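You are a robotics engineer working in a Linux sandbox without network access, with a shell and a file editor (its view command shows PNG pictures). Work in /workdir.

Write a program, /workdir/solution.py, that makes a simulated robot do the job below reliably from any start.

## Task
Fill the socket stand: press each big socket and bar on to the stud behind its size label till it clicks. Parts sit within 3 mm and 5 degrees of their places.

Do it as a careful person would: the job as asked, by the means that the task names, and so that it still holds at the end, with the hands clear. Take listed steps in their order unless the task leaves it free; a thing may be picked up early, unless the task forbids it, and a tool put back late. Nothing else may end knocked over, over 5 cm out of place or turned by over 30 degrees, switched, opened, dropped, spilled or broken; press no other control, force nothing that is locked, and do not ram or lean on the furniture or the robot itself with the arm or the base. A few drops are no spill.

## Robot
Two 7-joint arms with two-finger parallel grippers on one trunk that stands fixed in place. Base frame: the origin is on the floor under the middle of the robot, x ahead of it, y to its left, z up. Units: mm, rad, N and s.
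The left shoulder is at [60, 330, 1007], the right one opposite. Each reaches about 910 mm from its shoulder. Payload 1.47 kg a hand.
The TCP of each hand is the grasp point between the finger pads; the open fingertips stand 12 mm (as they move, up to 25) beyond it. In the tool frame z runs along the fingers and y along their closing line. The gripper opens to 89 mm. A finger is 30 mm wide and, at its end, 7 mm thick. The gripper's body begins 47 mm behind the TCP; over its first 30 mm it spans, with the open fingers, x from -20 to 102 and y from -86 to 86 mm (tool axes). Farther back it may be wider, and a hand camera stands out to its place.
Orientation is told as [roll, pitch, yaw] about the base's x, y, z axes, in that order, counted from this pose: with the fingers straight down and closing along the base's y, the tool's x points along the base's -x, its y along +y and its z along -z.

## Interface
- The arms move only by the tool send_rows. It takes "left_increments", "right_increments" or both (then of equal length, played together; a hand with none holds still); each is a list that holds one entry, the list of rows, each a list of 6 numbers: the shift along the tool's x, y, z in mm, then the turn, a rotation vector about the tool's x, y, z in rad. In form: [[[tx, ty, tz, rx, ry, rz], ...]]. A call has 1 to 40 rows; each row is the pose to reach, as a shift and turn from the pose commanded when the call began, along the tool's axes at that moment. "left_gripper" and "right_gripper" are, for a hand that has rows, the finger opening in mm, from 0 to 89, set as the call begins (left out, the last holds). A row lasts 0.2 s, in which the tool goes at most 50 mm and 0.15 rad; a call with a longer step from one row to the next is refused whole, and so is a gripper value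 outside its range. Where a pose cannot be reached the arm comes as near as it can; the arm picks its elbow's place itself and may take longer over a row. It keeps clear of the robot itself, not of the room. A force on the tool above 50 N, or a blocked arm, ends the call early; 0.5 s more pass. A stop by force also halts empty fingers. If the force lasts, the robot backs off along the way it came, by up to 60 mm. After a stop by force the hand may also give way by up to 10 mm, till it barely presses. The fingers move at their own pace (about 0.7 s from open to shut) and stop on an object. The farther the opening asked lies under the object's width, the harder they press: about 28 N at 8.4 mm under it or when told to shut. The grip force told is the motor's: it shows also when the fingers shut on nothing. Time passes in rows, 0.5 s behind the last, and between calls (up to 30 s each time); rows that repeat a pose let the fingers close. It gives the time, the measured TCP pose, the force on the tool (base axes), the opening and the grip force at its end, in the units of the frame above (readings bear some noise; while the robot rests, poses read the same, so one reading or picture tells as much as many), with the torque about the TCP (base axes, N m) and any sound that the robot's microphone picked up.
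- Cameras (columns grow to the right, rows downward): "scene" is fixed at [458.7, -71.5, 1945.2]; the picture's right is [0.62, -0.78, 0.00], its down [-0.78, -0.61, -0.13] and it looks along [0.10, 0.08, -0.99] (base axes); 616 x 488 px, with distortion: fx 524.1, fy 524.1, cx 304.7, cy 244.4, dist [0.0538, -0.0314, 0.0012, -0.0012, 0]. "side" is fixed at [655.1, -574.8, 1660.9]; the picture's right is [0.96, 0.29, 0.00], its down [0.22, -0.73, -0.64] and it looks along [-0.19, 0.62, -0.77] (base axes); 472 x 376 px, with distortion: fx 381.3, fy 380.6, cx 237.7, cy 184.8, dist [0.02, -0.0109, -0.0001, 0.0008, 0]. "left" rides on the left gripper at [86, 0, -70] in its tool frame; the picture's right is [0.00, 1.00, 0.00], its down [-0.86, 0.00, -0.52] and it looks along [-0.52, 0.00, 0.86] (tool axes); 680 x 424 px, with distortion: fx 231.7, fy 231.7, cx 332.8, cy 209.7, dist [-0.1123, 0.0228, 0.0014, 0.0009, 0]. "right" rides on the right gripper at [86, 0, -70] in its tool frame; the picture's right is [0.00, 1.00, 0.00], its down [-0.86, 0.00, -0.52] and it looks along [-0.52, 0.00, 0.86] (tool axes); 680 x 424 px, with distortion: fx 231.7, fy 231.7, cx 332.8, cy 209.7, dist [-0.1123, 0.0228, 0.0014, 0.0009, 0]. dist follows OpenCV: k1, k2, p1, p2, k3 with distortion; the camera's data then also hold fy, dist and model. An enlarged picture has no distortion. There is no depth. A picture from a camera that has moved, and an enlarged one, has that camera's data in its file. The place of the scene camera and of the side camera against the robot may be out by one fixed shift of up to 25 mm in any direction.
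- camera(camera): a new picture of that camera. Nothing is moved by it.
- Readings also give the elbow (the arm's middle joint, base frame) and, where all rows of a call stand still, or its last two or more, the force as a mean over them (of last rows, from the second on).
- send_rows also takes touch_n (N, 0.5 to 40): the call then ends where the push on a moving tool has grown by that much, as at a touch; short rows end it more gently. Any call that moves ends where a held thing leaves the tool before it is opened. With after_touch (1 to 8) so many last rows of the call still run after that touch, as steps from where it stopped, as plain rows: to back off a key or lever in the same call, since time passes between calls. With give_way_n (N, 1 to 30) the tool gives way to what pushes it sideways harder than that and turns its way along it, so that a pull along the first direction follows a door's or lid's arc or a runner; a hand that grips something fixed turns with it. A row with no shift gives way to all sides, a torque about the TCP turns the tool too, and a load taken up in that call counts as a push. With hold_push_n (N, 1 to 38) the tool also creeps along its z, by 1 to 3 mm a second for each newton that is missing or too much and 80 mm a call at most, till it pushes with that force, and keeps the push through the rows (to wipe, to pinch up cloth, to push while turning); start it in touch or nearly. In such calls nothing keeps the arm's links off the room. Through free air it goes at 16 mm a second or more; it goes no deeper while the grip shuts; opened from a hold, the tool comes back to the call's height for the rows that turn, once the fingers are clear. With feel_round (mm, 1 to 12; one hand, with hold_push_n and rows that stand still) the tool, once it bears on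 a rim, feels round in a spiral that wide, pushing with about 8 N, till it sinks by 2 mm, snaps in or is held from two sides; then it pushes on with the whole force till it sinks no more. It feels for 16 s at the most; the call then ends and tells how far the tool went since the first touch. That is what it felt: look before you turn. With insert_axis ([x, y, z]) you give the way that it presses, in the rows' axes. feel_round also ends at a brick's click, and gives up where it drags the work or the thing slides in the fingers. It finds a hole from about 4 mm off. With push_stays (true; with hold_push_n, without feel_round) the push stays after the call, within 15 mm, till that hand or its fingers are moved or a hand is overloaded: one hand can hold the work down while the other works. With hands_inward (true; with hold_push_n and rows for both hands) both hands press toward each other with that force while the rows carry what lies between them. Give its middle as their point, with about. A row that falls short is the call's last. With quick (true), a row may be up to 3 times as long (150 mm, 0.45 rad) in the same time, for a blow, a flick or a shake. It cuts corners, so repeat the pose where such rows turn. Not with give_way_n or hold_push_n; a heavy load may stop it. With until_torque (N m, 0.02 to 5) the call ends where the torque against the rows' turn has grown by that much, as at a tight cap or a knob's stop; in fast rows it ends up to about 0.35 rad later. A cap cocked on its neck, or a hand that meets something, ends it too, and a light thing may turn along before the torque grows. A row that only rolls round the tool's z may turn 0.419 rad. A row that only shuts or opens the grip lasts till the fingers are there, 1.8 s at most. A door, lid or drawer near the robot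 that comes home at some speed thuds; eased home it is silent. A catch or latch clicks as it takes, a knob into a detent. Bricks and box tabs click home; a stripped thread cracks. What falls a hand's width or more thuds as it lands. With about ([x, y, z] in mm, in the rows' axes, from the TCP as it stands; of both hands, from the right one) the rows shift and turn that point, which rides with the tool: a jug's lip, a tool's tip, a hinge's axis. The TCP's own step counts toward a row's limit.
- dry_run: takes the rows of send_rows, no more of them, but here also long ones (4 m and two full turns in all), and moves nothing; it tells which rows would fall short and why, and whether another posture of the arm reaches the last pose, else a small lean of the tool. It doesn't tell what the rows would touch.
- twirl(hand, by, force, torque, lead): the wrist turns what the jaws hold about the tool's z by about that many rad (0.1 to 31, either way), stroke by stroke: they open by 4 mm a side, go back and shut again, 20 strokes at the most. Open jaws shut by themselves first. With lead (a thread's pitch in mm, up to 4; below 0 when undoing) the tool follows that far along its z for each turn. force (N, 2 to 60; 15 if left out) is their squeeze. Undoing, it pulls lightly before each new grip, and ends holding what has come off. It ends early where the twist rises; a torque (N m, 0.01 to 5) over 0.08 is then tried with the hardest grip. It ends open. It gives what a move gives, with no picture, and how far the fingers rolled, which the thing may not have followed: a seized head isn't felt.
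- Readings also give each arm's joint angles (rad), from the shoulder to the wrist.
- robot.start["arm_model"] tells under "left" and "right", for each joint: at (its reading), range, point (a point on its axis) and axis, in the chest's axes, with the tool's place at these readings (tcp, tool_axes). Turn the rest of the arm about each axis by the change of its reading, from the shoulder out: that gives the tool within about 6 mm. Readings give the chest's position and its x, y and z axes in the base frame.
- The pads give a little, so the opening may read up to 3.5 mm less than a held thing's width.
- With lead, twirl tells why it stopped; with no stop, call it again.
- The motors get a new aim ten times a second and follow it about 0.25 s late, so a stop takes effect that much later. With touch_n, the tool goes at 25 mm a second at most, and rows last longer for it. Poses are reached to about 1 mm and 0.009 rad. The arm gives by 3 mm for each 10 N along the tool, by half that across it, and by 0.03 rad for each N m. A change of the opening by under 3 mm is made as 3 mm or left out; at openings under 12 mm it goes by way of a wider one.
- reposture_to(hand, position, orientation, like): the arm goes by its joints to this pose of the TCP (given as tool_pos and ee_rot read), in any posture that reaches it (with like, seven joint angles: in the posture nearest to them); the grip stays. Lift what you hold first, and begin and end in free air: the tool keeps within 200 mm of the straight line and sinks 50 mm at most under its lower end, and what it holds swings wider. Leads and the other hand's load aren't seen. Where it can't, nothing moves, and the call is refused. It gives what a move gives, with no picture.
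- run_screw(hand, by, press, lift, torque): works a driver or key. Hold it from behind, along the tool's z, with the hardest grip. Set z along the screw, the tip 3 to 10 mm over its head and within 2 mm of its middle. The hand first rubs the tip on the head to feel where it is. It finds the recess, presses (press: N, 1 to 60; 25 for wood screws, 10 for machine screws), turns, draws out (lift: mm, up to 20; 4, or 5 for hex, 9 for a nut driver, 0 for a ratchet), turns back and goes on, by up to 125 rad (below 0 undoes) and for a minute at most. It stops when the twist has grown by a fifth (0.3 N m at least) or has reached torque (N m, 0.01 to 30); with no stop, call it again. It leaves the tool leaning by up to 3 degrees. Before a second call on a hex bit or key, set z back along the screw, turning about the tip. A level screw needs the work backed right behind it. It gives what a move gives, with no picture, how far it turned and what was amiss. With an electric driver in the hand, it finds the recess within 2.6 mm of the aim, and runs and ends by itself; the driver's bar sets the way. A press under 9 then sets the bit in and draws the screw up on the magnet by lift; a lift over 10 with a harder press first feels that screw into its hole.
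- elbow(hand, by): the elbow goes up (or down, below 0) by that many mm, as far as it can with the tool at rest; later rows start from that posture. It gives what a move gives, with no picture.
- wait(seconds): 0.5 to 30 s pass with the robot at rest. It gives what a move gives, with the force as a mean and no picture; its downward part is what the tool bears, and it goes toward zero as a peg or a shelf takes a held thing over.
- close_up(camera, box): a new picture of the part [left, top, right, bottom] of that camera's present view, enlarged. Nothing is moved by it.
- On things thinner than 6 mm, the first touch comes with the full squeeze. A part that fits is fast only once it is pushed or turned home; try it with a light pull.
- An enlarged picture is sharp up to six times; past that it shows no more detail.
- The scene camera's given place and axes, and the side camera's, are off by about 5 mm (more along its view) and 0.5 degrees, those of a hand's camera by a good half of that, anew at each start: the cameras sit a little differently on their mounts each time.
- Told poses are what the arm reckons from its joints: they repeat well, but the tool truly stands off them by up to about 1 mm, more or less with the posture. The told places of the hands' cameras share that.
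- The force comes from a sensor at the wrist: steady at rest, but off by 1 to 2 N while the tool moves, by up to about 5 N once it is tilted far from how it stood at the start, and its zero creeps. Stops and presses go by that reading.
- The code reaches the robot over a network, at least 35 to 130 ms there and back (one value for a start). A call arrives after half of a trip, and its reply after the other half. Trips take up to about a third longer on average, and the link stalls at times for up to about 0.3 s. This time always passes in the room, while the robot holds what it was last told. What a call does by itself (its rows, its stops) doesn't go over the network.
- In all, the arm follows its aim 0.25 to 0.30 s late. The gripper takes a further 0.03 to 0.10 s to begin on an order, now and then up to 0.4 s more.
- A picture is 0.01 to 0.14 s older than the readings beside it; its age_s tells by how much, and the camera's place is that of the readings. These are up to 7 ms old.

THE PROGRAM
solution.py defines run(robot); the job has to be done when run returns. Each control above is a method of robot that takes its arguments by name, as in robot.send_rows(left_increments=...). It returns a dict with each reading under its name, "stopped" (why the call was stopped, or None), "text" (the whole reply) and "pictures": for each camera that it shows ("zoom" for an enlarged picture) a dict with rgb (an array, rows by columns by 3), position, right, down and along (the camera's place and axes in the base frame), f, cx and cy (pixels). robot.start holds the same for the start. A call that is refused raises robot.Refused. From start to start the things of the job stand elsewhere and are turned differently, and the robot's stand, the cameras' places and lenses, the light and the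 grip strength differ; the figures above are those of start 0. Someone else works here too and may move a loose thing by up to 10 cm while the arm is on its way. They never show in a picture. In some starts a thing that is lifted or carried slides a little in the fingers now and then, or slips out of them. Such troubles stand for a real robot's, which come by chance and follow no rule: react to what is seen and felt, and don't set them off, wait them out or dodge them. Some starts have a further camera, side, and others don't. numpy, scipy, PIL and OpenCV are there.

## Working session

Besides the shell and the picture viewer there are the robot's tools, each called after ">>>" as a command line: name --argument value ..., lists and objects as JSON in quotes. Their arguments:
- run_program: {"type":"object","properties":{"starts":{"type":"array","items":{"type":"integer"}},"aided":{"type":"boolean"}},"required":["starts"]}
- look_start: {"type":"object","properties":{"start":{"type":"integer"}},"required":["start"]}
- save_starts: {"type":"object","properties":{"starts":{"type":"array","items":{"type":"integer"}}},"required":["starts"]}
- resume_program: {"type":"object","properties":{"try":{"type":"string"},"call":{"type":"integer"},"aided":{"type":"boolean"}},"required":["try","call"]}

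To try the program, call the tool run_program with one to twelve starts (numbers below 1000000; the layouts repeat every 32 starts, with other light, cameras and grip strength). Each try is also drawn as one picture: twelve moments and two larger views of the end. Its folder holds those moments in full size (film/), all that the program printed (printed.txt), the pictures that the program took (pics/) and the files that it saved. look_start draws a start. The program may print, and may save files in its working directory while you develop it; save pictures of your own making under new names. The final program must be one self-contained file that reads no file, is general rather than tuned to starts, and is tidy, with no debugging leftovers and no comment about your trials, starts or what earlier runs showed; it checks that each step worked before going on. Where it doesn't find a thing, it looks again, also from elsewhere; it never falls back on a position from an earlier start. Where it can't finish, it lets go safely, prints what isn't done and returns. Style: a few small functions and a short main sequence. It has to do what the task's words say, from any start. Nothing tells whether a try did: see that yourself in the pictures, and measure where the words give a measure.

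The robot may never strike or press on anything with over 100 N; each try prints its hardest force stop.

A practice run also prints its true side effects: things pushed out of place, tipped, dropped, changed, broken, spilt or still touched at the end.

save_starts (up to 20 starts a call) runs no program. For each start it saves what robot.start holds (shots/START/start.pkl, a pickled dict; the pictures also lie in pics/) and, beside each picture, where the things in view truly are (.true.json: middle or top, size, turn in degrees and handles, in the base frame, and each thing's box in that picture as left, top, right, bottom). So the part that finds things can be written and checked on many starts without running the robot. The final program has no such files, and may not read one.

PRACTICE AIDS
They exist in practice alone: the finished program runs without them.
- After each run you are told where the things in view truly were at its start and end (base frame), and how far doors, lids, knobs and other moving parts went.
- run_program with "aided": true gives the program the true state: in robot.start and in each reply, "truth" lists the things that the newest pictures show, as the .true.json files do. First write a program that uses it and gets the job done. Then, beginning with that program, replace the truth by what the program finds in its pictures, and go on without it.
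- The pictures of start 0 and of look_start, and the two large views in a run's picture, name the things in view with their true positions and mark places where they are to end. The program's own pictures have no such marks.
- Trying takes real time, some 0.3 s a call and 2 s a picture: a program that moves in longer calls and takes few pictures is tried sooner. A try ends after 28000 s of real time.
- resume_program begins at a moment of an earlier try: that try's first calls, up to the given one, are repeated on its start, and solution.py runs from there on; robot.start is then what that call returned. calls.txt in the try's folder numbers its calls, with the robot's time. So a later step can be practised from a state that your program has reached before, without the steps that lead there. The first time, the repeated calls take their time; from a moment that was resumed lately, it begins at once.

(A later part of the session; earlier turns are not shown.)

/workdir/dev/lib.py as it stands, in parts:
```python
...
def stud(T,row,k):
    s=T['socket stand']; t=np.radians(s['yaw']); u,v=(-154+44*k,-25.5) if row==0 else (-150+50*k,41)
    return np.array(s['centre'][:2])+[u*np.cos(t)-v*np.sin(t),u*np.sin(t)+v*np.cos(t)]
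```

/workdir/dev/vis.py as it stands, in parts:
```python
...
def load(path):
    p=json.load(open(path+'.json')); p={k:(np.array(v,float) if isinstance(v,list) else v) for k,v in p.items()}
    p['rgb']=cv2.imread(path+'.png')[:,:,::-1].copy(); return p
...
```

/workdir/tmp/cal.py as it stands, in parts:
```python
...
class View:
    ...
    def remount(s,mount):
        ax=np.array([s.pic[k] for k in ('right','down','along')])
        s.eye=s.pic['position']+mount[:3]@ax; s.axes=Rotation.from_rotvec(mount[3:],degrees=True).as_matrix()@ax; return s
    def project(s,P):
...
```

View /workdir/tmp/a.png

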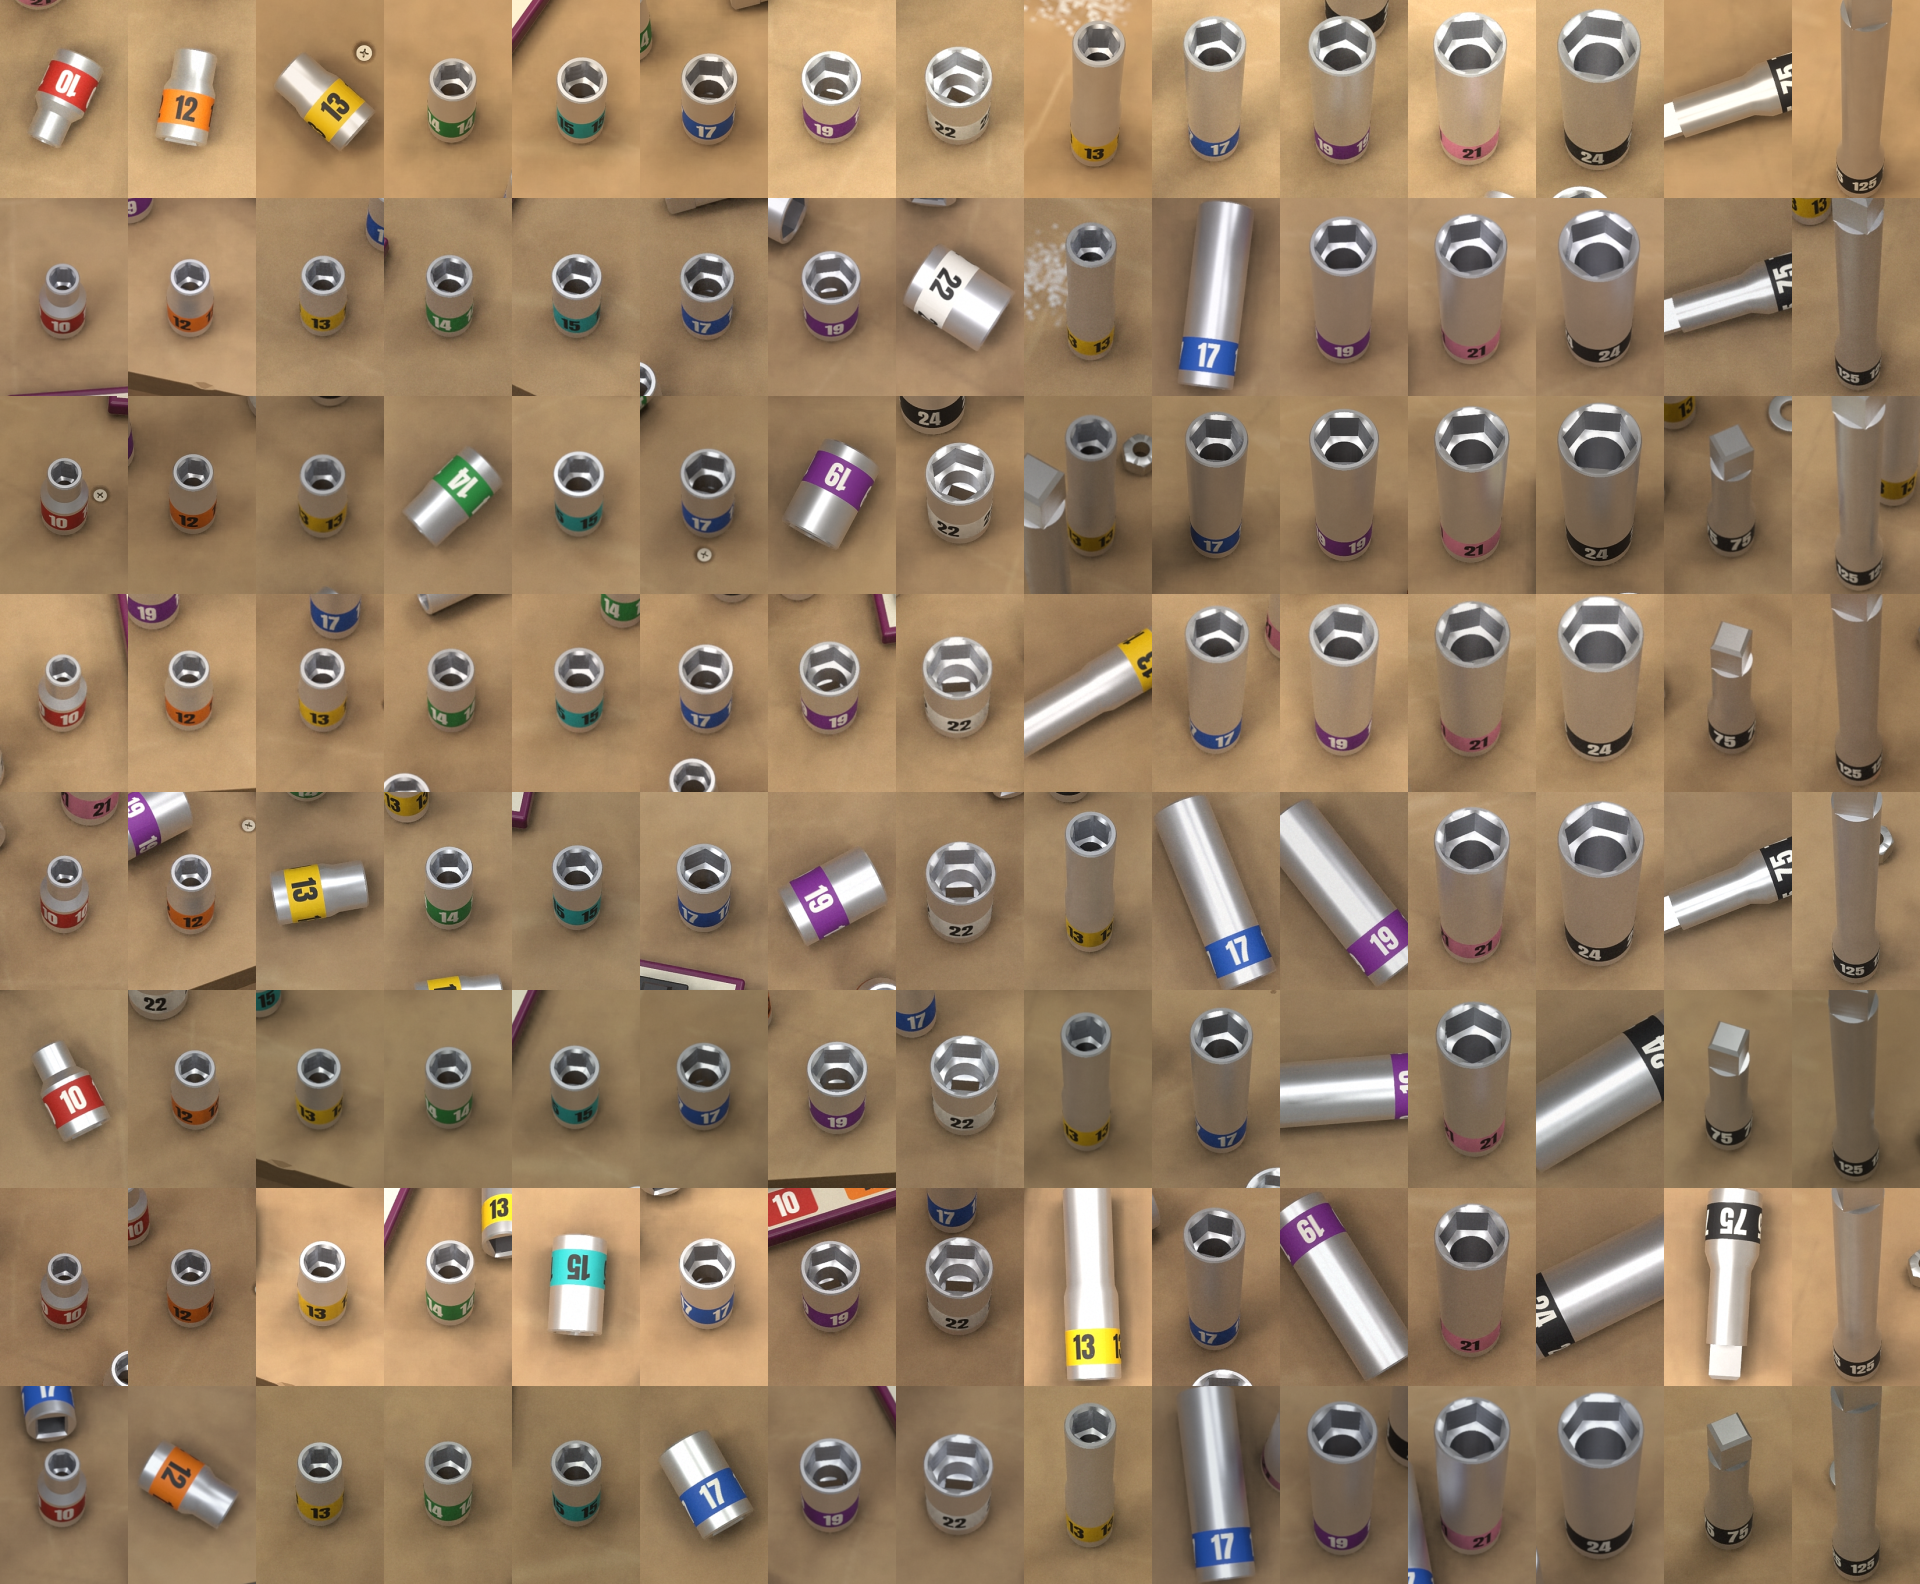

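```bash
cd /workdir; cat > src/a_head.py <<'E'
"""Fills the socket stand: finds each socket and bar, stands it up if it lies, and presses it on its stud.

Lengths are in mm and angles in degrees. A hand's pose is (x, y, z, yaw, pitch): yaw is the compass
direction of its camera side, and a positive pitch points the fingers that way.
"""
from dataclasses import dataclass

import cv2
import numpy as np
from scipy.optimize import least_squares
from scipy.spatial.transform import Rotation

UP = np.array([0., 0., 1.])

# The stand in its own frame: x along the rows, y from label to stud, z above the bench.
STAND_HALF = (186, 66)
LABEL_Z, SEAT_Z, STUD_Z = 12, 20, 33
LABEL_TO_STUD = 24.8

# Colour of a size band, as shares of red, green and blue relative to the bench's colour.
COLOURS = dict(red=(.51, .23, .26), orange=(.53, .32, .15), yellow=(.45, .42, .13), green=(.22, .45, .33),
               teal=(.13, .39, .48), blue=(.16, .26, .58), purple=(.32, .19, .49), pink=(.37, .255, .375))


@dataclass(eq=False)
class Part:
    """A socket or bar. Its foot is the middle of its drive end, and its axis points away from that."""
    name: str
    colour: str
    length: float
    radius: float
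    top_radius: float
    shoulder: float         # how far from the foot it keeps its full radius
    stud: tuple
    foot: np.ndarray = None
    axis: np.ndarray = None
    yaw: float = 0.         # direction of a flat of its square drive
    seated: bool = False
    setbacks: int = 0

    @property
    def is_bar(self):
        return self.name.startswith('bar')

    @property
    def upright(self):
        return self.axis[2] > .7

    def radius_at(self, s):
        return np.interp(s, [self.shoulder, self.shoulder + 5], [self.radius, self.top_radius])


def socket_set():
    short = [(10, 'red', 11, 7.5), (12, 'orange', 11, 8.8), (13, 'yellow', 11, 9.4), (14, 'green', 11, 10),
             (15, 'teal', 11, 10.8), (17, 'blue', 12, 12), (19, 'purple', 13, 13), (22, 'white', 15, 15)]
    tall = [('13 deep', 'yellow', 77, 11, 9.7, 34), ('17 deep', 'blue', 77, 12, 12, 77),
            ('19 deep', 'purple', 77, 13, 13, 77), ('21 deep', 'pink', 77, 14, 14, 77),
            ('24 deep', 'black', 77, 16, 16, 77), ('bar 75', 'black', 75, 11, 8.3, 25),
            ('bar 125', 'black', 125, 11, 8.3, 25)]
    return ([Part(str(size), colour, 38, radius, top, 22, (44 * k - 154, -26.7))
             for k, (size, colour, radius, top) in enumerate(short)]
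            + [Part(*row, (50 * k - 150, 41.3)) for k, row in enumerate(tall)])


def wrap(angle, period=360):
    return (angle + period / 2) % period - period / 2


def heading(yaw):
    yaw = np.radians(yaw)
    return np.stack([np.cos(yaw), np.sin(yaw), 0 * yaw], -1)


def azimuth(v):
    return np.degrees(np.arctan2(v[..., 1], v[..., 0]))


def unit(v):
    return v / (np.linalg.norm(v, axis=-1, keepdims=True) + 1e-9)


def lattice(*ranges):
    """All combinations of the given values, along the last axis."""
    return np.stack(np.meshgrid(*ranges, indexing='ij'), -1).astype(float)


def placed(frame, points):
    """Points given in the frame (x, y, z, yaw), in base coordinates."""
    return np.asarray(points, float) @ np.array([heading(frame[3]), heading(frame[3] + 90), UP]) + frame[:3]

E
cat > src/b_see.py <<'E'

# ---------------------------------------------------------------- seeing

class View:
    """An undistorted picture, with its camera's place corrected by the mount (shift, rotation vector)."""

    def __init__(self, picture, mount=np.zeros(6)):
        self.picture, self.maps = picture, {}
        rgb = picture['rgb'].astype(np.float32) + 1
        pixels = rgb[::4, ::4].reshape(-1, 3)
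        wood = np.abs(np.log(pixels[:, [0, 2]] / pixels[:, 1:2]) - (.2, -.31)).max(1) < .11
        self.rgb = rgb
        self.relative = rgb / (np.median(pixels[wood], 0) if wood.mean() > .03 else np.float32((165, 135, 100)))
        self.remount(mount)

    def remount(self, mount):
        axes = np.array([self.picture[name] for name in ('right', 'down', 'along')])
        self.eye = self.picture['position'] + mount[:3] @ axes
        self.axes = Rotation.from_rotvec(mount[3:], degrees=True).as_matrix() @ axes
        return self

    def project(self, points):
        seen = (points - self.eye) @ self.axes.T
        return seen[..., :2] / np.maximum(seen[..., 2:], 1) * self.picture['f'] + (self.picture['cx'], self.picture['cy'])

    def shows(self, points):
        pixel = self.project(points)
        return ((pixel > 5) & (pixel < np.array(self.rgb.shape[1::-1]) - 5)).all(-1)

    def sample(self, image, points):
        """The image's values at a two-dimensional array of points; NaN outside the picture."""
        return cv2.remap(image, self.project(points).astype(np.float32), None, cv2.INTER_LINEAR,
                         borderValue=(np.nan,) * 3)

    def likeness(self, kind):
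        """How much each pixel looks like bench, metal or a band's colour, from 0 to 1."""
        if kind not in self.maps:
            light = self.relative.mean(2)
            shares = self.relative / (3 * light[..., None])
            if kind == 'bench':
                like = np.minimum(2 - np.linalg.norm(shares - 1 / 3, axis=2) / .025, 5 * light - 2)
            elif kind == 'metal':
                like = (shares[..., 2] - shares[..., 0]) / .16
            elif kind == 'black':
                like = (.65 - light) / .35
            elif kind == 'white':  # told by its black digits
                like = 3 * cv2.GaussianBlur(self.likeness('black'), None, self.picture['f'] / 250)
            else:
                colour = np.float32(COLOURS[kind])
                greys = np.linspace((.333, .333, .333), (.257, .313, .43), 5)
                like = 1 - np.linalg.norm(shares - colour, axis=2) / np.linalg.norm(greys - colour, axis=1).min()
            self.maps[kind] = np.clip(like, 0, 1).astype(np.float32)
        return self.maps[kind]


def edges(part, upright, width, count):
    """A part's visible edges as (likeness, points just inside, points just outside).

    Their x points towards the camera and their z along the part.
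    """
    def arc(radius, s, half):
        turn = heading(np.linspace(-half, half, count))
        return turn * radius + s * UP

    def flanks(start, end, grow):
        s = np.repeat(np.linspace(start, end, count // 2), 2)
        return np.c_[0 * s, (part.radius_at(s) + grow) * np.resize([1, -1], len(s)), s]

    def band(grow):
        along = grow * (1.5 if upright else 1)
        return np.vstack([arc(part.radius, 6 - along, 55), arc(part.radius, 20 + along, 55), flanks(9, 17, grow)])

    def metal(grow):
        if upright:
            return arc((6.5 if part.is_bar else part.top_radius) + grow, part.length, 180 - 180 / count)
        ends = np.c_[np.zeros(6), [-5, 0, 5] * 2, [-grow] * 3 + [part.length + grow] * 3]
        return np.vstack([flanks(23, part.length - 3, grow - .7), ends])

    return [(part.colour, band(-width), band(width)), ('metal', metal(-width), metal(width))]


def match(views, part, feet, axes, width, count=8):
    """How well the views show the part at each of the poses: the contrasts across its band and its metal."""
    total, weight = np.zeros((2, len(feet))), np.full((2, len(feet)), .1)
    upright = axes[0, 2] > .7
    for view in views:
        seen = np.flatnonzero(view.shows(feet + 13 * axes))[:32000]
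        if not len(seen):
            continue
        foot, axis = feet[seen], axes[seen]
        side = np.cross(axis, unit(view.eye - foot))
        slant = np.linalg.norm(side, axis=1)
        frames = np.stack([np.cross(unit(side), axis), unit(side), axis], 1)
        for k, (kind, inner, outer) in enumerate(edges(part, upright, width, count)):
            inside, outside = (view.sample(view.likeness(kind), foot[:, None] + points @ frames)
                               for points in (inner, outer))
            contrast = inside - outside
            trust = np.isfinite(contrast).mean(1) * (np.minimum(slant / .4, 1) ** 2 if k == 0 else 1)
            total[k, seen] += trust * np.nan_to_num(contrast).mean(1)
            weight[k, seen] += trust
    return np.sqrt(np.maximum(total / weight, 1e-3)).prod(0)


def climb(score, start, spread, widths):
    """Maximises score(candidates, width) by random search in a shrinking range; gives (value, best)."""
    random, best = np.random.default_rng(0), np.array(start, float)
    for step, width in enumerate(widths):
        tries = best + random.normal(size=(40 * len(best), len(best))) * np.array(spread) * .65 ** step
        tries[0] = best
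        values = score(tries, width)
        best = tries[np.argsort(-values)[:3]].mean(0)
    return score(best[None], widths[-1])[0], best


def resting(part, spots, bench):
    """Feet and axes of a part whose band is over the spots: (x, y) if it stands, (x, y, heading) if it lies."""
    if spots.shape[1] == 2:
        return np.c_[spots, np.full(len(spots), bench)], np.tile(UP, (len(spots), 1))
    axes = heading(spots[:, 2])
    return np.c_[spots[:, :2], np.full(len(spots), bench + part.radius)] - 13 * axes, axes


def sightings(views, part, spots, bench, widths, most):
    """The best few separate poses of a part near the spots, as (score, part, foot, axis)."""
    def score(tries, width):
        return match(views, part, *resting(part, tries, bench), width, 8 if len(tries) > 500 else 16)

    found = []
    turned = np.c_[np.repeat(spots, 24, 0), np.tile(np.arange(0, 360, 15), len(spots))]
    for tries in (spots, turned):
        values = score(tries, 2.5)
        for _ in range(most):
            start = tries[values.argmax()]
            if values.max() < .1:
                break
            values[np.linalg.norm(tries[:, :2] - start[:2], axis=1) < 15] = 0
            value, best = climb(score, start, (2, 2, 6)[:len(start)], widths)
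            foot, axis = resting(part, best[None], bench)
            found.append((value, part, foot[0], axis[0]))
    return found


def overhead(views, kind, points, blur=0):
    """A map of a likeness at the points, averaged over the views that show them."""
    layers = np.array([view.sample(cv2.GaussianBlur(view.likeness(kind), None, blur + .1), points) for view in views])
    return np.nansum(layers, 0) / np.maximum(np.isfinite(layers).sum(0), 1)


def core(part, foot, axis):
    return foot + np.linspace(6, part.length - 6, 8)[:, None] * axis

E
cat > tmp/sv.py <<'E'
import sys,pickle,time
exec(open('src/a_head.py').read()+open('src/b_see.py').read())
np.set_printoptions(precision=2,suppress=True,linewidth=200)
NAMES=['short ten','short twelve','short thirteen','short fourteen','short fifteen','short seventeen','short nineteen','short twenty-two','deep thirteen','deep seventeen','deep nineteen','deep twenty-one','deep twenty-four','short half-inch bar','long half-inch bar']
if __name__=='__main__':
  for s in map(int,sys.argv[1:]):
    d=pickle.load(open('runs/011_start%d/data.pkl'%s,'rb')); t0=time.time()
    views=[View(p,d['mount_'+p['side']]) for p in d['survey']]; st=d['stand_left'].copy(); st[2]=900
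    parts=socket_set(); g=lattice(np.arange(300,900,3),np.arange(-560,700,3),[915])[:,:,0]
    loc=(g-st[:3])@np.array([heading(st[3]),heading(st[3]+90)]).T
    bench=overhead(views,'bench',g)
    ok=(np.abs(loc)>np.array(STAND_HALF)+5).any(-1)&(cv2.blur(bench,(25,25))>.35)&(bench<.8)
    found=[]
    for p in parts:
        m=overhead(views,p.colour,g,2); m=cv2.blur(m,(5,5)); m=(m-cv2.blur(m,(21,21)))*ok
        idx=np.argsort(-m.ravel())[:1200]; idx=idx[m.ravel()[idx]>.02]
        found+=sightings(views,p,g.reshape(-1,3)[idx,:2],900,(2,2,1.5,1.5,1.5),3)
    found.sort(key=lambda f:-f[0]); got=[]
    for v,p,f,a in found:
        if p.foot is None and all(np.linalg.norm(core(p,f,a)[:,None]-core(q,q.foot,q.axis),axis=2).min()>16 for q in got):
            p.foot,p.axis,p.v=f,a,v; got.append(p)
    print('start',s,'%.0fs'%(time.time()-t0)); line=[]
    for p,n in zip(parts,NAMES):
        t=d['truth'][n]
        if p.foot is None: line.append('%s MISSING'%p.name); continue
        e=np.linalg.norm(p.foot+p.axis*p.length/2-t['centre'])
        other=max([v for v,q,f,a in found if q is p and np.linalg.norm(f-p.foot)>8 and all(np.linalg.norm(core(p,f,a)[:,None]-core(r,r.foot,r.axis),axis=2).min()>16 for r in got if r is not p)],default=0)
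        rival=max([(v,q.name) for v,q,f,a in found if q is not p and np.linalg.norm(core(q,f,a)[:,None]-core(p,p.foot,p.axis),axis=2).min()<16],default=(0,''))
        line.append('%s%s %.2f/%.2f/%.2f(%s) e%.1f%s'%(p.name,'' if p.upright else 'L',p.v,other,rival[0],rival[1],e,' BAD' if e>4 else ''))
    print('  '+' | '.join(line))
E
(python3 tmp/sv.py 2 4 6 10 > tmp/o1 2>&1 & python3 tmp/sv.py 16 19 24 28 > tmp/o2 2>&1; wait); cat tmp/o1 tmp/o2
```

```text
start 2 10s
  10L 0.48/0.17/0.32(12) e1.4 | 12L 0.49/0.00/0.41(13) e2.0 | 13L 0.44/0.08/0.29(12) e0.5 | 14 0.45/0.00/0.10(bar 75) e0.8 | 15 0.41/0.11/0.00() e0.8 | 17 0.43/0.10/0.19(22) e0.7 | 19L 0.09/0.00/0.24(22) e7.2 BAD | 22 0.29/0.00/0.00() e1.7 | 13 deep MISSING | 17 deep 0.44/0.00/0.09(17) e1.1 | 19 deep MISSING | 21 deep 0.42/0.00/0.00() e1.6 | 24 deep MISSING | bar 75L 0.54/0.15/0.35(bar 125) e1.2 | bar 125 0.16/0.07/0.00() e559.5 BAD
start 4 9s
  10 0.32/0.08/0.00() e1.7 | 12 0.38/0.00/0.23(10) e1.5 | 13 0.46/0.09/0.33(12) e1.5 | 14 0.40/0.09/0.00() e0.7 | 15 0.33/0.09/0.18(22) e0.3 | 17 MISSING | 19 MISSING | 22 0.25/0.00/0.10(19) e65.5 BAD | 13 deep 0.44/0.10/0.12(13) e0.5 | 17 deepL 0.51/0.18/0.50(17) e0.9 | 19 deep MISSING | 21 deep 0.44/0.00/0.00() e0.8 | 24 deep MISSING | bar 75L 0.38/0.18/0.25(bar 125) e1.3 | bar 125L 0.13/0.12/0.17(22) e139.5 BAD
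start 6 8s
  10 0.37/0.09/0.31(12) e0.8 | 12 0.54/0.14/0.41(13) e1.3 | 13 0.46/0.08/0.32(12) e1.7 | 14L 0.40/0.12/0.13(15) e1.7 | 15 0.35/0.11/0.19(22) e0.6 | 17 0.37/0.10/0.21(22) e1.7 | 19L 0.48/0.12/0.30(19 deep) e0.6 | 22 0.31/0.17/0.12(bar 125) e1.3 | 13 deep 0.39/0.00/0.20(13) e1.1 | 17 deep MISSING | 19 deep 0.45/0.10/0.24(21 deep) e1.5 | 21 deep MISSING | 24 deepL 0.17/0.00/0.16(bar 75) e273.1 BAD | bar 75 0.11/0.00/0.09(13 deep) e82.8 BAD | bar 125 0.07/0.00/0.00() e415.8 BAD
start 10 8s
  10 MISSING | 12 0.48/0.12/0.39(13) e2.7 | 13 0.46/0.00/0.34(12) e1.2 | 14 0.31/0.00/0.12(bar 125) e1.3 | 15 0.28/0.00/0.09(bar 125) e1.2 | 17 0.36/0.09/0.19(22) e1.2 | 19 0.28/0.09/0.26(22) e2.1 | 22 0.26/0.00/0.00() e3.2 | 13 deepL 0.47/0.16/0.38(13) e1.3 | 17 deep 0.37/0.00/0.09(17) e1.7 | 19 deep MISSING | 21 deep 0.46/0.00/0.00() e2.3 | 24 deep MISSING | bar 75L 0.28/0.18/0.28(22) e1046.8 BAD | bar 125 MISSING
start 16 9s
  10L 0.08/0.07/0.00() e10.6 BAD | 12 0.54/0.12/0.41(13) e1.2 | 13L 0.40/0.14/0.27(12) e0.8 | 14 0.48/0.00/0.00() e1.2 | 15 0.47/0.14/0.20(22) e1.2 | 17 0.47/0.14/0.22(22) e0.7 | 19L 0.33/0.11/0.21(19 deep) e1.3 | 22 0.34/0.00/0.00() e1.4 | 13 deep 0.57/0.00/0.11(13) e0.7 | 17 deepL 0.50/0.19/0.50(17) e1.2 | 19 deepL 0.44/0.10/0.44(19) e1.2 | 21 deep 0.45/0.00/0.00() e1.8 | 24 deepL 0.27/0.00/0.28(bar 75) e364.5 BAD | bar 75L 0.54/0.14/0.36(bar 125) e1.1 | bar 125 MISSING
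start 19 9s
  10L 0.46/0.16/0.32(12) e0.8 | 12 0.54/0.00/0.42(13) e0.2 | 13 0.29/0.00/0.20(12) e0.7 | 14 0.42/0.09/0.00() e0.4 | 15 0.40/0.11/0.00() e1.0 | 17L 0.10/0.00/0.09(bar 125) e480.7 BAD | 19L 0.41/0.31/0.40(19 deep) e145.6 BAD | 22 0.35/0.22/0.08(17 deep) e1.2 | 13 deep 0.48/0.00/0.13(13) e1.3 | 17 deep MISSING | 19 deep MISSING | 21 deep 0.47/0.00/0.20(24 deep) e0.6 | 24 deepL 0.37/0.14/0.30(22) e0.7 | bar 75 MISSING | bar 125L 0.12/0.10/0.13(22) e155.4 BAD
start 24 8s
  10 MISSING | 12 0.54/0.12/0.43(13) e1.4 | 13 0.51/0.09/0.37(12) e1.4 | 14 0.44/0.09/0.00() e1.4 | 15L 0.58/0.20/0.24(17) e0.9 | 17L 0.08/0.00/0.16(22) e7.7 BAD | 19 0.47/0.11/0.31(22) e1.4 | 22 0.36/0.00/0.00() e1.5 | 13 deepL 0.46/0.19/0.37(13) e1.2 | 17 deep MISSING | 19 deepL 0.46/0.20/0.45(19) e1.2 | 21 deep MISSING | 24 deepL 0.46/0.15/0.35(22) e1.4 | bar 75L 0.46/0.16/0.31(bar 125) e1.0 | bar 125 0.23/0.17/0.16(bar 75) e506.0 BAD
start 28 8s
  10 MISSING | 12L 0.50/0.20/0.40(13) e1.2 | 13 0.53/0.00/0.39(12) e0.4 | 14 0.49/0.00/0.17(22) e0.2 | 15 0.37/0.08/0.16(22) e0.3 | 17L 0.55/0.13/0.33(17 deep) e0.4 | 19 0.31/0.10/0.08(bar 75) e0.8 | 22L 0.28/0.27/0.29(bar 75) e382.7 BAD | 13 deep 0.48/0.00/0.15(13) e0.7 | 17 deepL 0.47/0.19/0.45(17) e0.4 | 19 deep MISSING | 21 deep 0.41/0.21/0.00() e0.8 | 24 deep MISSING | bar 75 0.49/0.19/0.10(24 deep) e0.6 | bar 125 0.18/0.14/0.00() e923.6 BAD
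```

```bash
cd /workdir; cat > tmp/v5.py <<'E'
import sys; sys.path.insert(0,'tmp'); from sv import *
rows=[]
for s in (4,19):
    d=pickle.load(open('runs/011_start%d/data.pkl'%s,'rb'))
    views=[View(p,d['mount_'+p['side']]) for p in d['survey']]
    g=lattice(np.arange(900,300,-2),np.arange(700,-560,-2),[915])[:,:,0]
    rgb=np.nanmedian([v.sample(v.rgb,g) for v in views],0); ims=[np.nan_to_num(rgb)[:,:,::-1]]
    for k in ('bench','metal','black','blue','purple'): ims.append(np.dstack([overhead(views,k,g)*255]*3))
    rows+=[np.hstack(ims[:3]),np.hstack(ims[3:])]
cv2.imwrite('tmp/a.png',np.vstack(rows))
E
python3 tmp/v5.py 2>/dev/null
```

```text
(no output)
```

View /workdir/tmp/a.png

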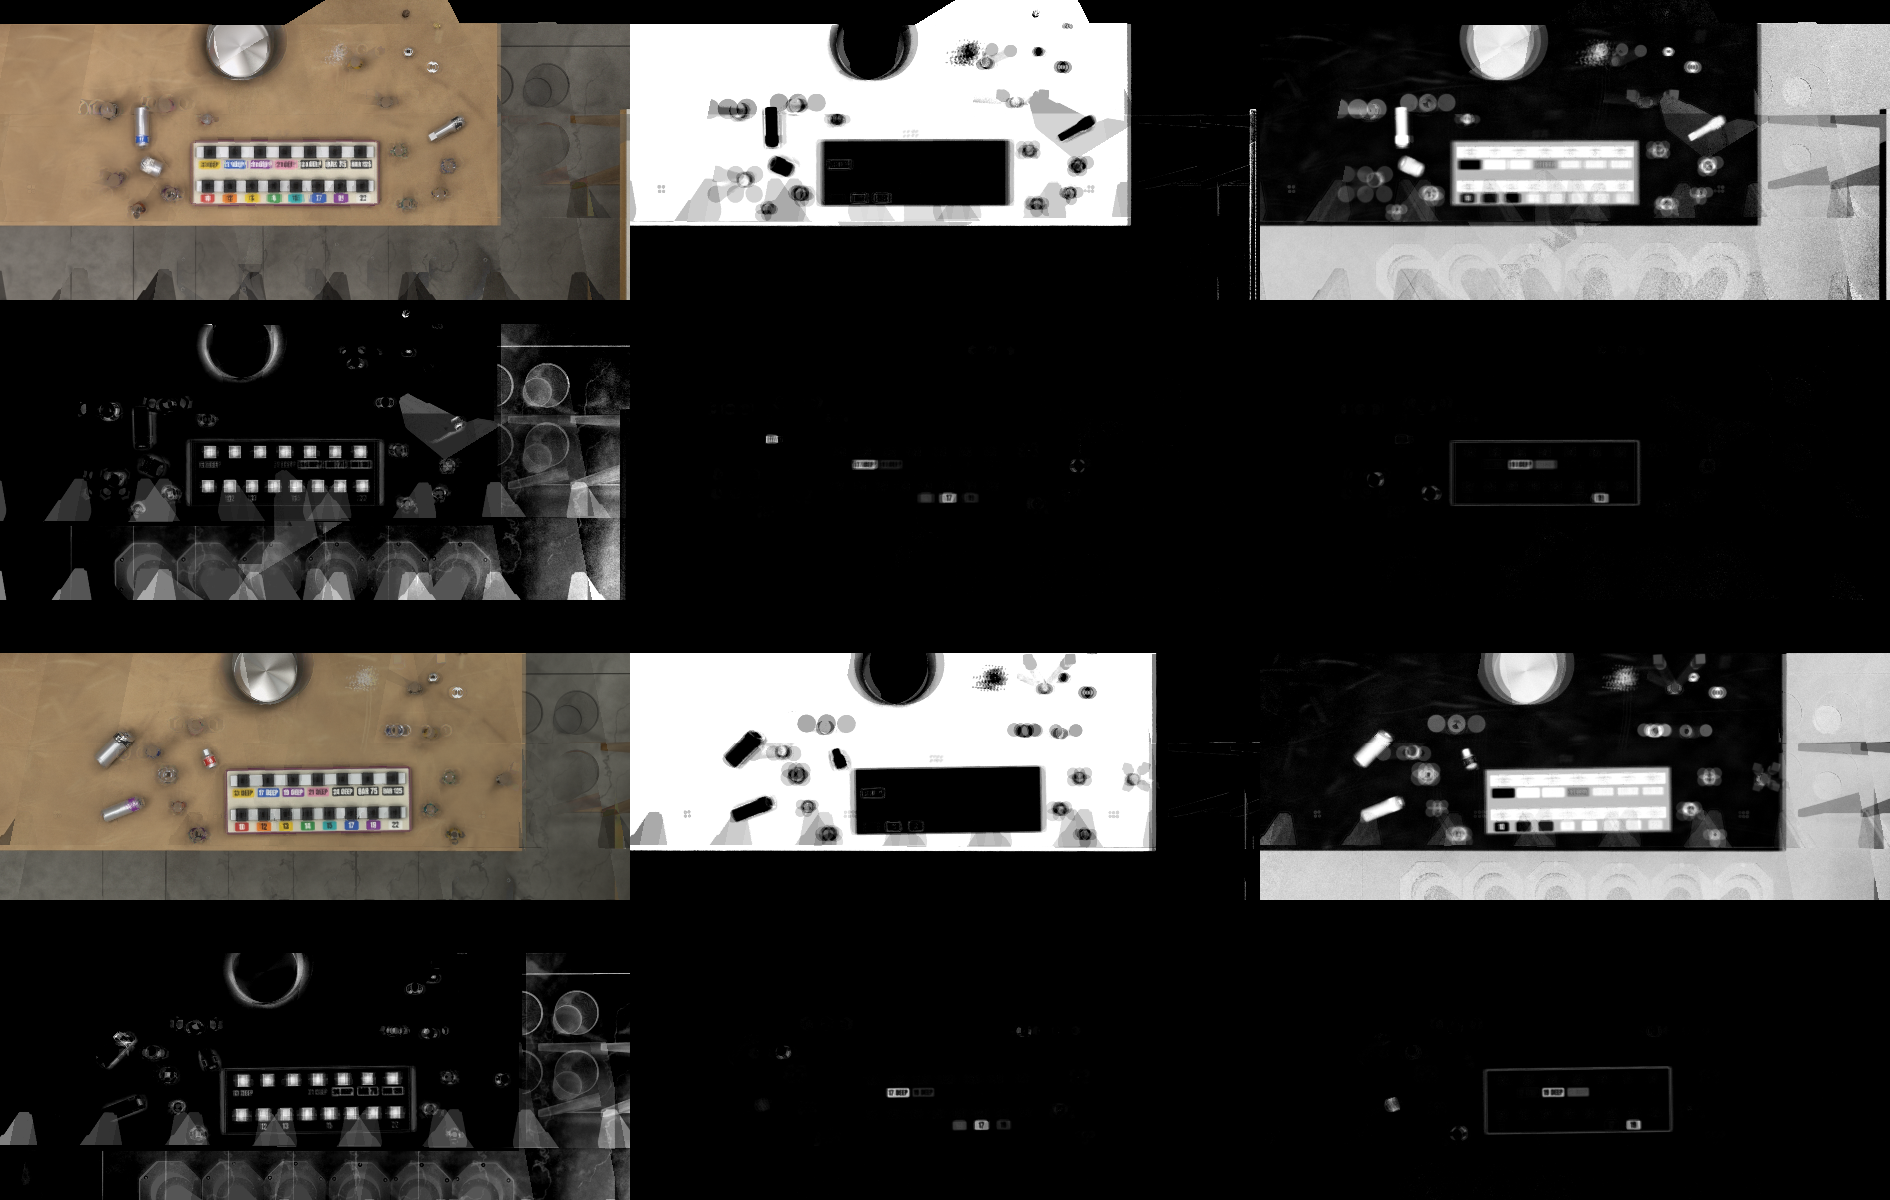

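```bash
cd /workdir; python3 - <<'E'
s=open('src/b_see.py').read()
a=s.index('def edges('); b=s.index('def climb(')
s=s[:a]+'''def edges(part, upright, width, count):
    """A part's visible edges as (likeness, points just inside, points just outside).

    Their x points towards the camera and their z along the part.
    """
    def arc(radius, s, half):
        return heading(np.linspace(-half, half, count)) * radius + s * UP

    def flanks(start, end, grow):
        s = np.repeat(np.linspace(start, end, count // 2), 2)
        return np.c_[0 * s, (part.radius_at(s) + grow) * np.resize([1, -1], len(s)), s]

    def band(grow):
        along = grow * (1.5 if upright else 1)
        return np.vstack([arc(part.radius, 6 - along, 55), arc(part.radius, 20 + along, 55), flanks(9, 17, grow)])

    found = [(part.colour, band(-width), band(width))]
    if upright:
        rim = 6.5 if part.is_bar else part.top_radius
        return found + [('metal', *(arc(rim + grow, part.length, 180 - 180 / count) for grow in (-width, width)))]
    return found + [('metal', *(flanks(23, part.length - 3, grow - .7) for grow in (-width, width))),
                    ('metal', arc(3, part.length - 6, 180), arc(3, part.length + 9, 180))]


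def match(views, part, feet, axes, width, count=8):
    """How well the views show the part at each of the poses: the geometric mean of its edges' contrasts."""
    model = edges(part, axes[0, 2] > .7, width, count)
    total, weight = np.zeros((len(model), len(feet))), np.full((len(model), len(feet)), .1)
    for view in views:
        seen = np.flatnonzero(view.shows(feet + 13 * axes))
        if not len(seen):
            continue
        foot, axis = feet[seen], axes[seen]
        side = np.cross(axis, unit(view.eye - foot))
        slant = np.minimum(np.linalg.norm(side, axis=1) / .5, 1)
        frames = np.stack([np.cross(unit(side), axis), unit(side), axis], 1)
        for k, (kind, inner, outer) in enumerate(model):
            inside, outside = (view.sample(view.likeness(kind), foot[:, None] + points @ frames)
                               for points in (inner, outer))
            contrast = inside - outside
            trust = np.isfinite(contrast).mean(1) * (1 if kind == 'metal' else slant ** 2)
            total[k, seen] += trust * np.nan_to_num(contrast).mean(1)
            weight[k, seen] += trust
    return np.maximum(total / weight, .01).prod(0) ** (1 / len(model))


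'''+s[b:]
a=s.index('def sightings('); b=s.index('def overhead(')
s=s[:a]+'''def sightings(views, part, spots, bench, widths, most):
    """The best few separate poses of a part near the spots, as (score, part, foot, axis)."""
    def score(tries, width):
        return match(views, part, *resting(part, tries, bench), width, 8 if len(tries) > 200 else 16)

    found, values = [], score(spots, 2.5) if len(spots) else np.zeros(1)
    while len(found) < most and values.max() > .1:
        start = spots[values.argmax()]
        values[np.linalg.norm(spots[:, :2] - start[:2], axis=1) < 15] = 0
        value, best = climb(score, start, (2, 2, 6)[:len(start)], widths)
        foot, axis = resting(part, best[None], bench)
        found.append((value, part, foot[0], axis[0]))
    return found


'''+s[b:]
open('src/b_see.py','w').write(s)
s=open('tmp/sv.py').read()
a=s.index("    bench=overhead"); b=s.index("    found.sort")
s=s[:a]+'''    bench=overhead(views,'bench',g)
    ok=(np.abs(loc)>np.array(STAND_HALF)+5).any(-1)&(cv2.blur(bench,(25,25))>.35)
    found=[]
    def spots(kind,z,n):
        m=overhead(views,kind,g*[1,1,0]+UP*(900+z),1.5); m=cv2.blur(m,(3,3)); m=(m-cv2.blur(m,(17,17)))*ok
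        idx=np.argsort(-m.ravel())[:n]; idx=idx[m.ravel()[idx]>.05]; return g.reshape(-1,3)[idx,:2]
    tops={L:spots('metal',L,2500) for L in (38,75,77,125)}
    for p in parts:
        found+=sightings(views,p,tops[p.length],900,(2,2,1.5,1.5,1.5),3)
        sp=spots(p.colour,1.7*p.radius,800)
        found+=sightings(views,p,np.c_[np.repeat(sp,24,0),np.tile(np.arange(0,360,15),len(sp))],900,(2,2,1.5,1.5,1.5),3)
'''+s[b:]
s=s.replace("views=[View(p,","[p.update(rgb=p['rgb'][:int(p['cy']+.15*p['f'])]) for p in d['survey']]; views=[View(p,")
open('tmp/sv.py','w').write(s)
E
(python3 tmp/sv.py 2 4 6 10 > tmp/o1 2>&1 & python3 tmp/sv.py 16 19 24 28 > tmp/o2 2>&1; wait); cat tmp/o1 tmp/o2
```

```text
start 2 7s
  10L 0.63/0.31/0.31(22) e1.5 | 12L 0.64/0.33/0.57(13) e2.2 | 13L 0.66/0.11/0.49(12) e0.9 | 14 0.46/0.14/0.00() e0.8 | 15 0.46/0.25/0.22(14) e1.2 | 17 0.45/0.18/0.24(bar 125) e0.7 | 19 0.34/0.16/0.29(22) e1.3 | 22 0.27/0.00/0.18(bar 75) e1.6 | 13 deep 0.42/0.00/0.00() e1.7 | 17 deep 0.45/0.00/0.17(bar 75) e1.2 | 19 deep 0.43/0.00/0.28(13 deep) e1.0 | 21 deep 0.42/0.12/0.21(24 deep) e1.6 | 24 deep 0.48/0.00/0.20(bar 75) e1.1 | bar 75L 0.67/0.00/0.28(22) e1.2 | bar 125 0.47/0.13/0.00() e1.3
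start 4 7s
  10 0.32/0.16/0.25(12) e1.7 | 12 0.50/0.19/0.40(13) e1.2 | 13 0.49/0.18/0.34(12) e1.7 | 14 0.41/0.17/0.17(22) e0.6 | 15 0.42/0.23/0.17(14) e0.6 | 17 0.39/0.00/0.25(22) e1.5 | 19 0.36/0.18/0.31(22) e1.2 | 22 MISSING | 13 deep 0.45/0.18/0.00() e0.5 | 17 deepL 0.58/0.00/0.35(17) e0.8 | 19 deep 0.39/0.14/0.21(24 deep) e1.0 | 21 deep 0.44/0.00/0.22(24 deep) e0.8 | 24 deep 0.47/0.00/0.21(bar 75) e1.2 | bar 75L 0.58/0.34/0.30(22) e1.2 | bar 125 0.39/0.22/0.00() e0.5
start 6 7s
  10 0.37/0.17/0.32(12) e0.8 | 12 0.56/0.21/0.43(13) e1.3 | 13 0.46/0.17/0.32(12) e1.6 | 14L 0.62/0.32/0.30(15) e1.7 | 15 0.37/0.22/0.28(22) e0.6 | 17 0.39/0.15/0.27(22) e1.6 | 19L 0.61/0.27/0.27(17) e0.4 | 22 0.31/0.29/0.00() e0.8 | 13 deep 0.50/0.23/0.29(bar 75) e1.2 | 17 deep 0.42/0.00/0.14(19 deep) e0.8 | 19 deep 0.47/0.17/0.26(24 deep) e1.6 | 21 deep 0.41/0.15/0.18(24 deep) e1.1 | 24 deep 0.49/0.17/0.09(13 deep) e1.0 | bar 75 0.43/0.20/0.00() e1.0 | bar 125 0.28/0.23/0.00() e1.7
start 10 6s
  10 0.33/0.18/0.27(12) e1.7 | 12 0.51/0.16/0.41(13) e2.7 | 13 0.47/0.17/0.34(12) e1.4 | 14 0.40/0.17/0.24(bar 75) e1.4 | 15 0.35/0.21/0.22(22) e1.2 | 17 0.38/0.20/0.28(22) e1.7 | 19 0.33/0.16/0.31(22) e2.3 | 22L 0.40/0.25/0.40(bar 75) e443.2 BAD | 13 deepL 0.63/0.33/0.30(13) e1.2 | 17 deep 0.38/0.00/0.14(19 deep) e1.7 | 19 deep 0.40/0.10/0.23(21 deep) e1.8 | 21 deep 0.46/0.15/0.21(24 deep) e2.3 | 24 deep 0.48/0.00/0.14(bar 75) e2.0 | bar 75 0.41/0.23/0.00() e1.3 | bar 125 0.44/0.10/0.00() e1.2
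start 16 7s
  10 0.43/0.21/0.34(12) e0.7 | 12 0.54/0.17/0.41(13) e1.1 | 13L 0.68/0.24/0.53(12) e0.9 | 14 0.44/0.20/0.14(13 deep) e1.1 | 15 0.47/0.24/0.24(bar 75) e1.2 | 17 0.47/0.00/0.23(22) e0.7 | 19L 0.61/0.22/0.26(24 deep) e1.4 | 22L 0.38/0.31/0.39(24 deep) e409.8 BAD | 13 deep 0.58/0.00/0.16(bar 75) e0.7 | 17 deepL 0.65/0.31/0.32(17) e1.3 | 19 deepL 0.60/0.26/0.35(19) e1.0 | 21 deep 0.45/0.15/0.19(24 deep) e1.8 | 24 deep 0.58/0.00/0.16(bar 75) e1.1 | bar 75L 0.65/0.30/0.29(22) e1.1 | bar 125 0.53/0.24/0.19(bar 75) e1.4
start 19 7s
  10L 0.60/0.31/0.47(12) e0.8 | 12 0.54/0.18/0.42(13) e0.4 | 13 0.45/0.18/0.31(12) e0.6 | 14 0.43/0.14/0.00() e0.4 | 15 0.40/0.20/0.24(bar 125) e1.2 | 17 0.33/0.16/0.14(13 deep) e0.1 | 19 0.40/0.00/0.29(22) e0.8 | 22 0.35/0.00/0.13(17 deep) e1.2 | 13 deep 0.49/0.00/0.15(bar 75) e1.3 | 17 deep 0.45/0.00/0.18(24 deep) e0.9 | 19 deepL 0.61/0.32/0.34(22) e0.5 | 21 deep 0.46/0.12/0.21(24 deep) e0.6 | 24 deepL 0.53/0.23/0.34(22) e0.4 | bar 75 0.42/0.23/0.00() e0.7 | bar 125 0.46/0.24/0.00() e1.0
start 24 6s
  10 0.39/0.17/0.36(12) e0.9 | 12 0.55/0.19/0.43(13) e1.5 | 13 0.51/0.17/0.37(12) e1.5 | 14 0.47/0.20/0.26(bar 125) e1.3 | 15L 0.72/0.31/0.39(17) e0.8 | 17 0.43/0.19/0.25(bar 125) e0.8 | 19 0.49/0.00/0.33(22) e1.4 | 22 0.33/0.00/0.18(bar 125) e1.2 | 13 deepL 0.64/0.34/0.28(13) e1.4 | 17 deep 0.40/0.00/0.16(24 deep) e1.5 | 19 deepL 0.60/0.35/0.28(17 deep) e1.6 | 21 deep 0.49/0.08/0.18(24 deep) e1.4 | 24 deepL 0.60/0.00/0.32(22) e1.4 | bar 75L 0.59/0.00/0.29(24 deep) e1.0 | bar 125 0.47/0.00/0.18(bar 75) e1.1
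start 28 6s
  10 0.36/0.19/0.28(12) e0.9 | 12L 0.66/0.34/0.57(13) e1.0 | 13 0.53/0.17/0.38(12) e0.4 | 14 0.50/0.16/0.00() e0.2 | 15 0.47/0.00/0.26(bar 125) e0.5 | 17L 0.68/0.11/0.26(bar 125) e0.4 | 19 0.31/0.16/0.32(22) e1.4 | 22L 0.41/0.31/0.41(bar 75) e379.5 BAD | 13 deep 0.49/0.08/0.18(bar 75) e0.6 | 17 deepL 0.59/0.31/0.33(17) e0.5 | 19 deep 0.42/0.15/0.23(24 deep) e1.2 | 21 deep 0.42/0.14/0.20(24 deep) e0.8 | 24 deep 0.52/0.00/0.00() e0.6 | bar 75 0.50/0.00/0.10(13 deep) e0.6 | bar 125 0.51/0.00/0.00() e0.8
```

```bash
cd /workdir; python3 - <<'E'
s=open('src/b_see.py').read()
s=s.replace('''                like = 3 * cv2.GaussianBlur(self.likeness('black'), None, self.picture['f'] / 250)
''','''                size = round(self.picture['f'] / 75) | 1
                paper = cv2.morphologyEx(light, cv2.MORPH_CLOSE, np.ones((size, size)))
                ink = (1 - light / paper) * (paper > .75) * (self.likeness('metal') > .25)
                like = 4 * cv2.GaussianBlur(ink, None, size / 3.5)
''')
s=s.replace("found.append((value, part, foot[0], axis[0]))","found.append((value * (1 if len(best) == 2 else .75), part, foot[0], axis[0]))")
open('src/b_see.py','w').write(s)
s=open('tmp/sv.py').read()
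s=s.replace("        line.append('%s%s %.2f","        if p.name=='22' or e>3 or p.v<.3 or rival[0]>p.v*.92 or other>.7*p.v: line.append('%s%s %.2f")
open('tmp/sv.py','w').write(s)
E
(python3 tmp/sv.py 2 4 6 10 > tmp/o1 2>&1 & python3 tmp/sv.py 16 19 24 28 > tmp/o2 2>&1; wait); cat tmp/o1 tmp/o2
cat > tmp/v6.py <<'E'
import sys; sys.path.insert(0,'tmp'); from sv import *
cols=[]
for s in (2,4,6,10,16,19,24,28):
    d=pickle.load(open('runs/011_start%d/data.pkl'%s,'rb')); c=np.array(d['truth']['short twenty-two']['centre']); col=[]
    for p in [dict(d['insp'])['short twenty-two']]+[d['survey'][i] for i in (1,2,3)]:
        v=View(p,d['mount_'+p['side']]); ax=unit(c-v.eye); r=unit(np.cross(ax,v.axes[1]))*-1; dn=np.cross(ax,r)
        g=lattice(np.arange(-30,30,.5),np.arange(-30,30,.5)); P=c+g[...,:1]*dn+g[...,1:]*r
        col.append(np.hstack([np.nan_to_num(v.sample(v.rgb,P))[:,:,::-1],np.dstack([np.nan_to_num(v.sample(v.likeness('white'),P))*255]*3)]))
    cols.append(np.vstack(col))
cv2.imwrite('tmp/a.png',np.hstack(cols))
E
python3 tmp/v6.py
```

```text
start 2 6s
  22 0.26/0.00/0.14(bar 75) e1.2
start 4 6s
  22L 0.27/0.00/0.14(bar 125) e1.4
start 6 6s
  22 0.31/0.22/0.00() e0.6 | bar 125 0.28/0.17/0.00() e1.7
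start 10 6s
  22 0.19/0.19/0.00() e2.6 | bar 75 0.41/0.30/0.00() e1.3
start 16 6s
  22 0.33/0.00/0.15(bar 125) e1.3
start 19 6s
  22 0.35/0.00/0.10(17 deep) e1.2
start 24 6s
  10 0.39/0.13/0.36(12) e0.9 | 22 0.28/0.23/0.13(bar 125) e0.9
start 28 6s
  22 0.30/0.22/0.15(bar 125) e0.9[ WARN:0@0.916] global loadsave.cpp:1063 imwrite_ Unsupported depth image for selected encoder is fallbacked to CV_8U.
```

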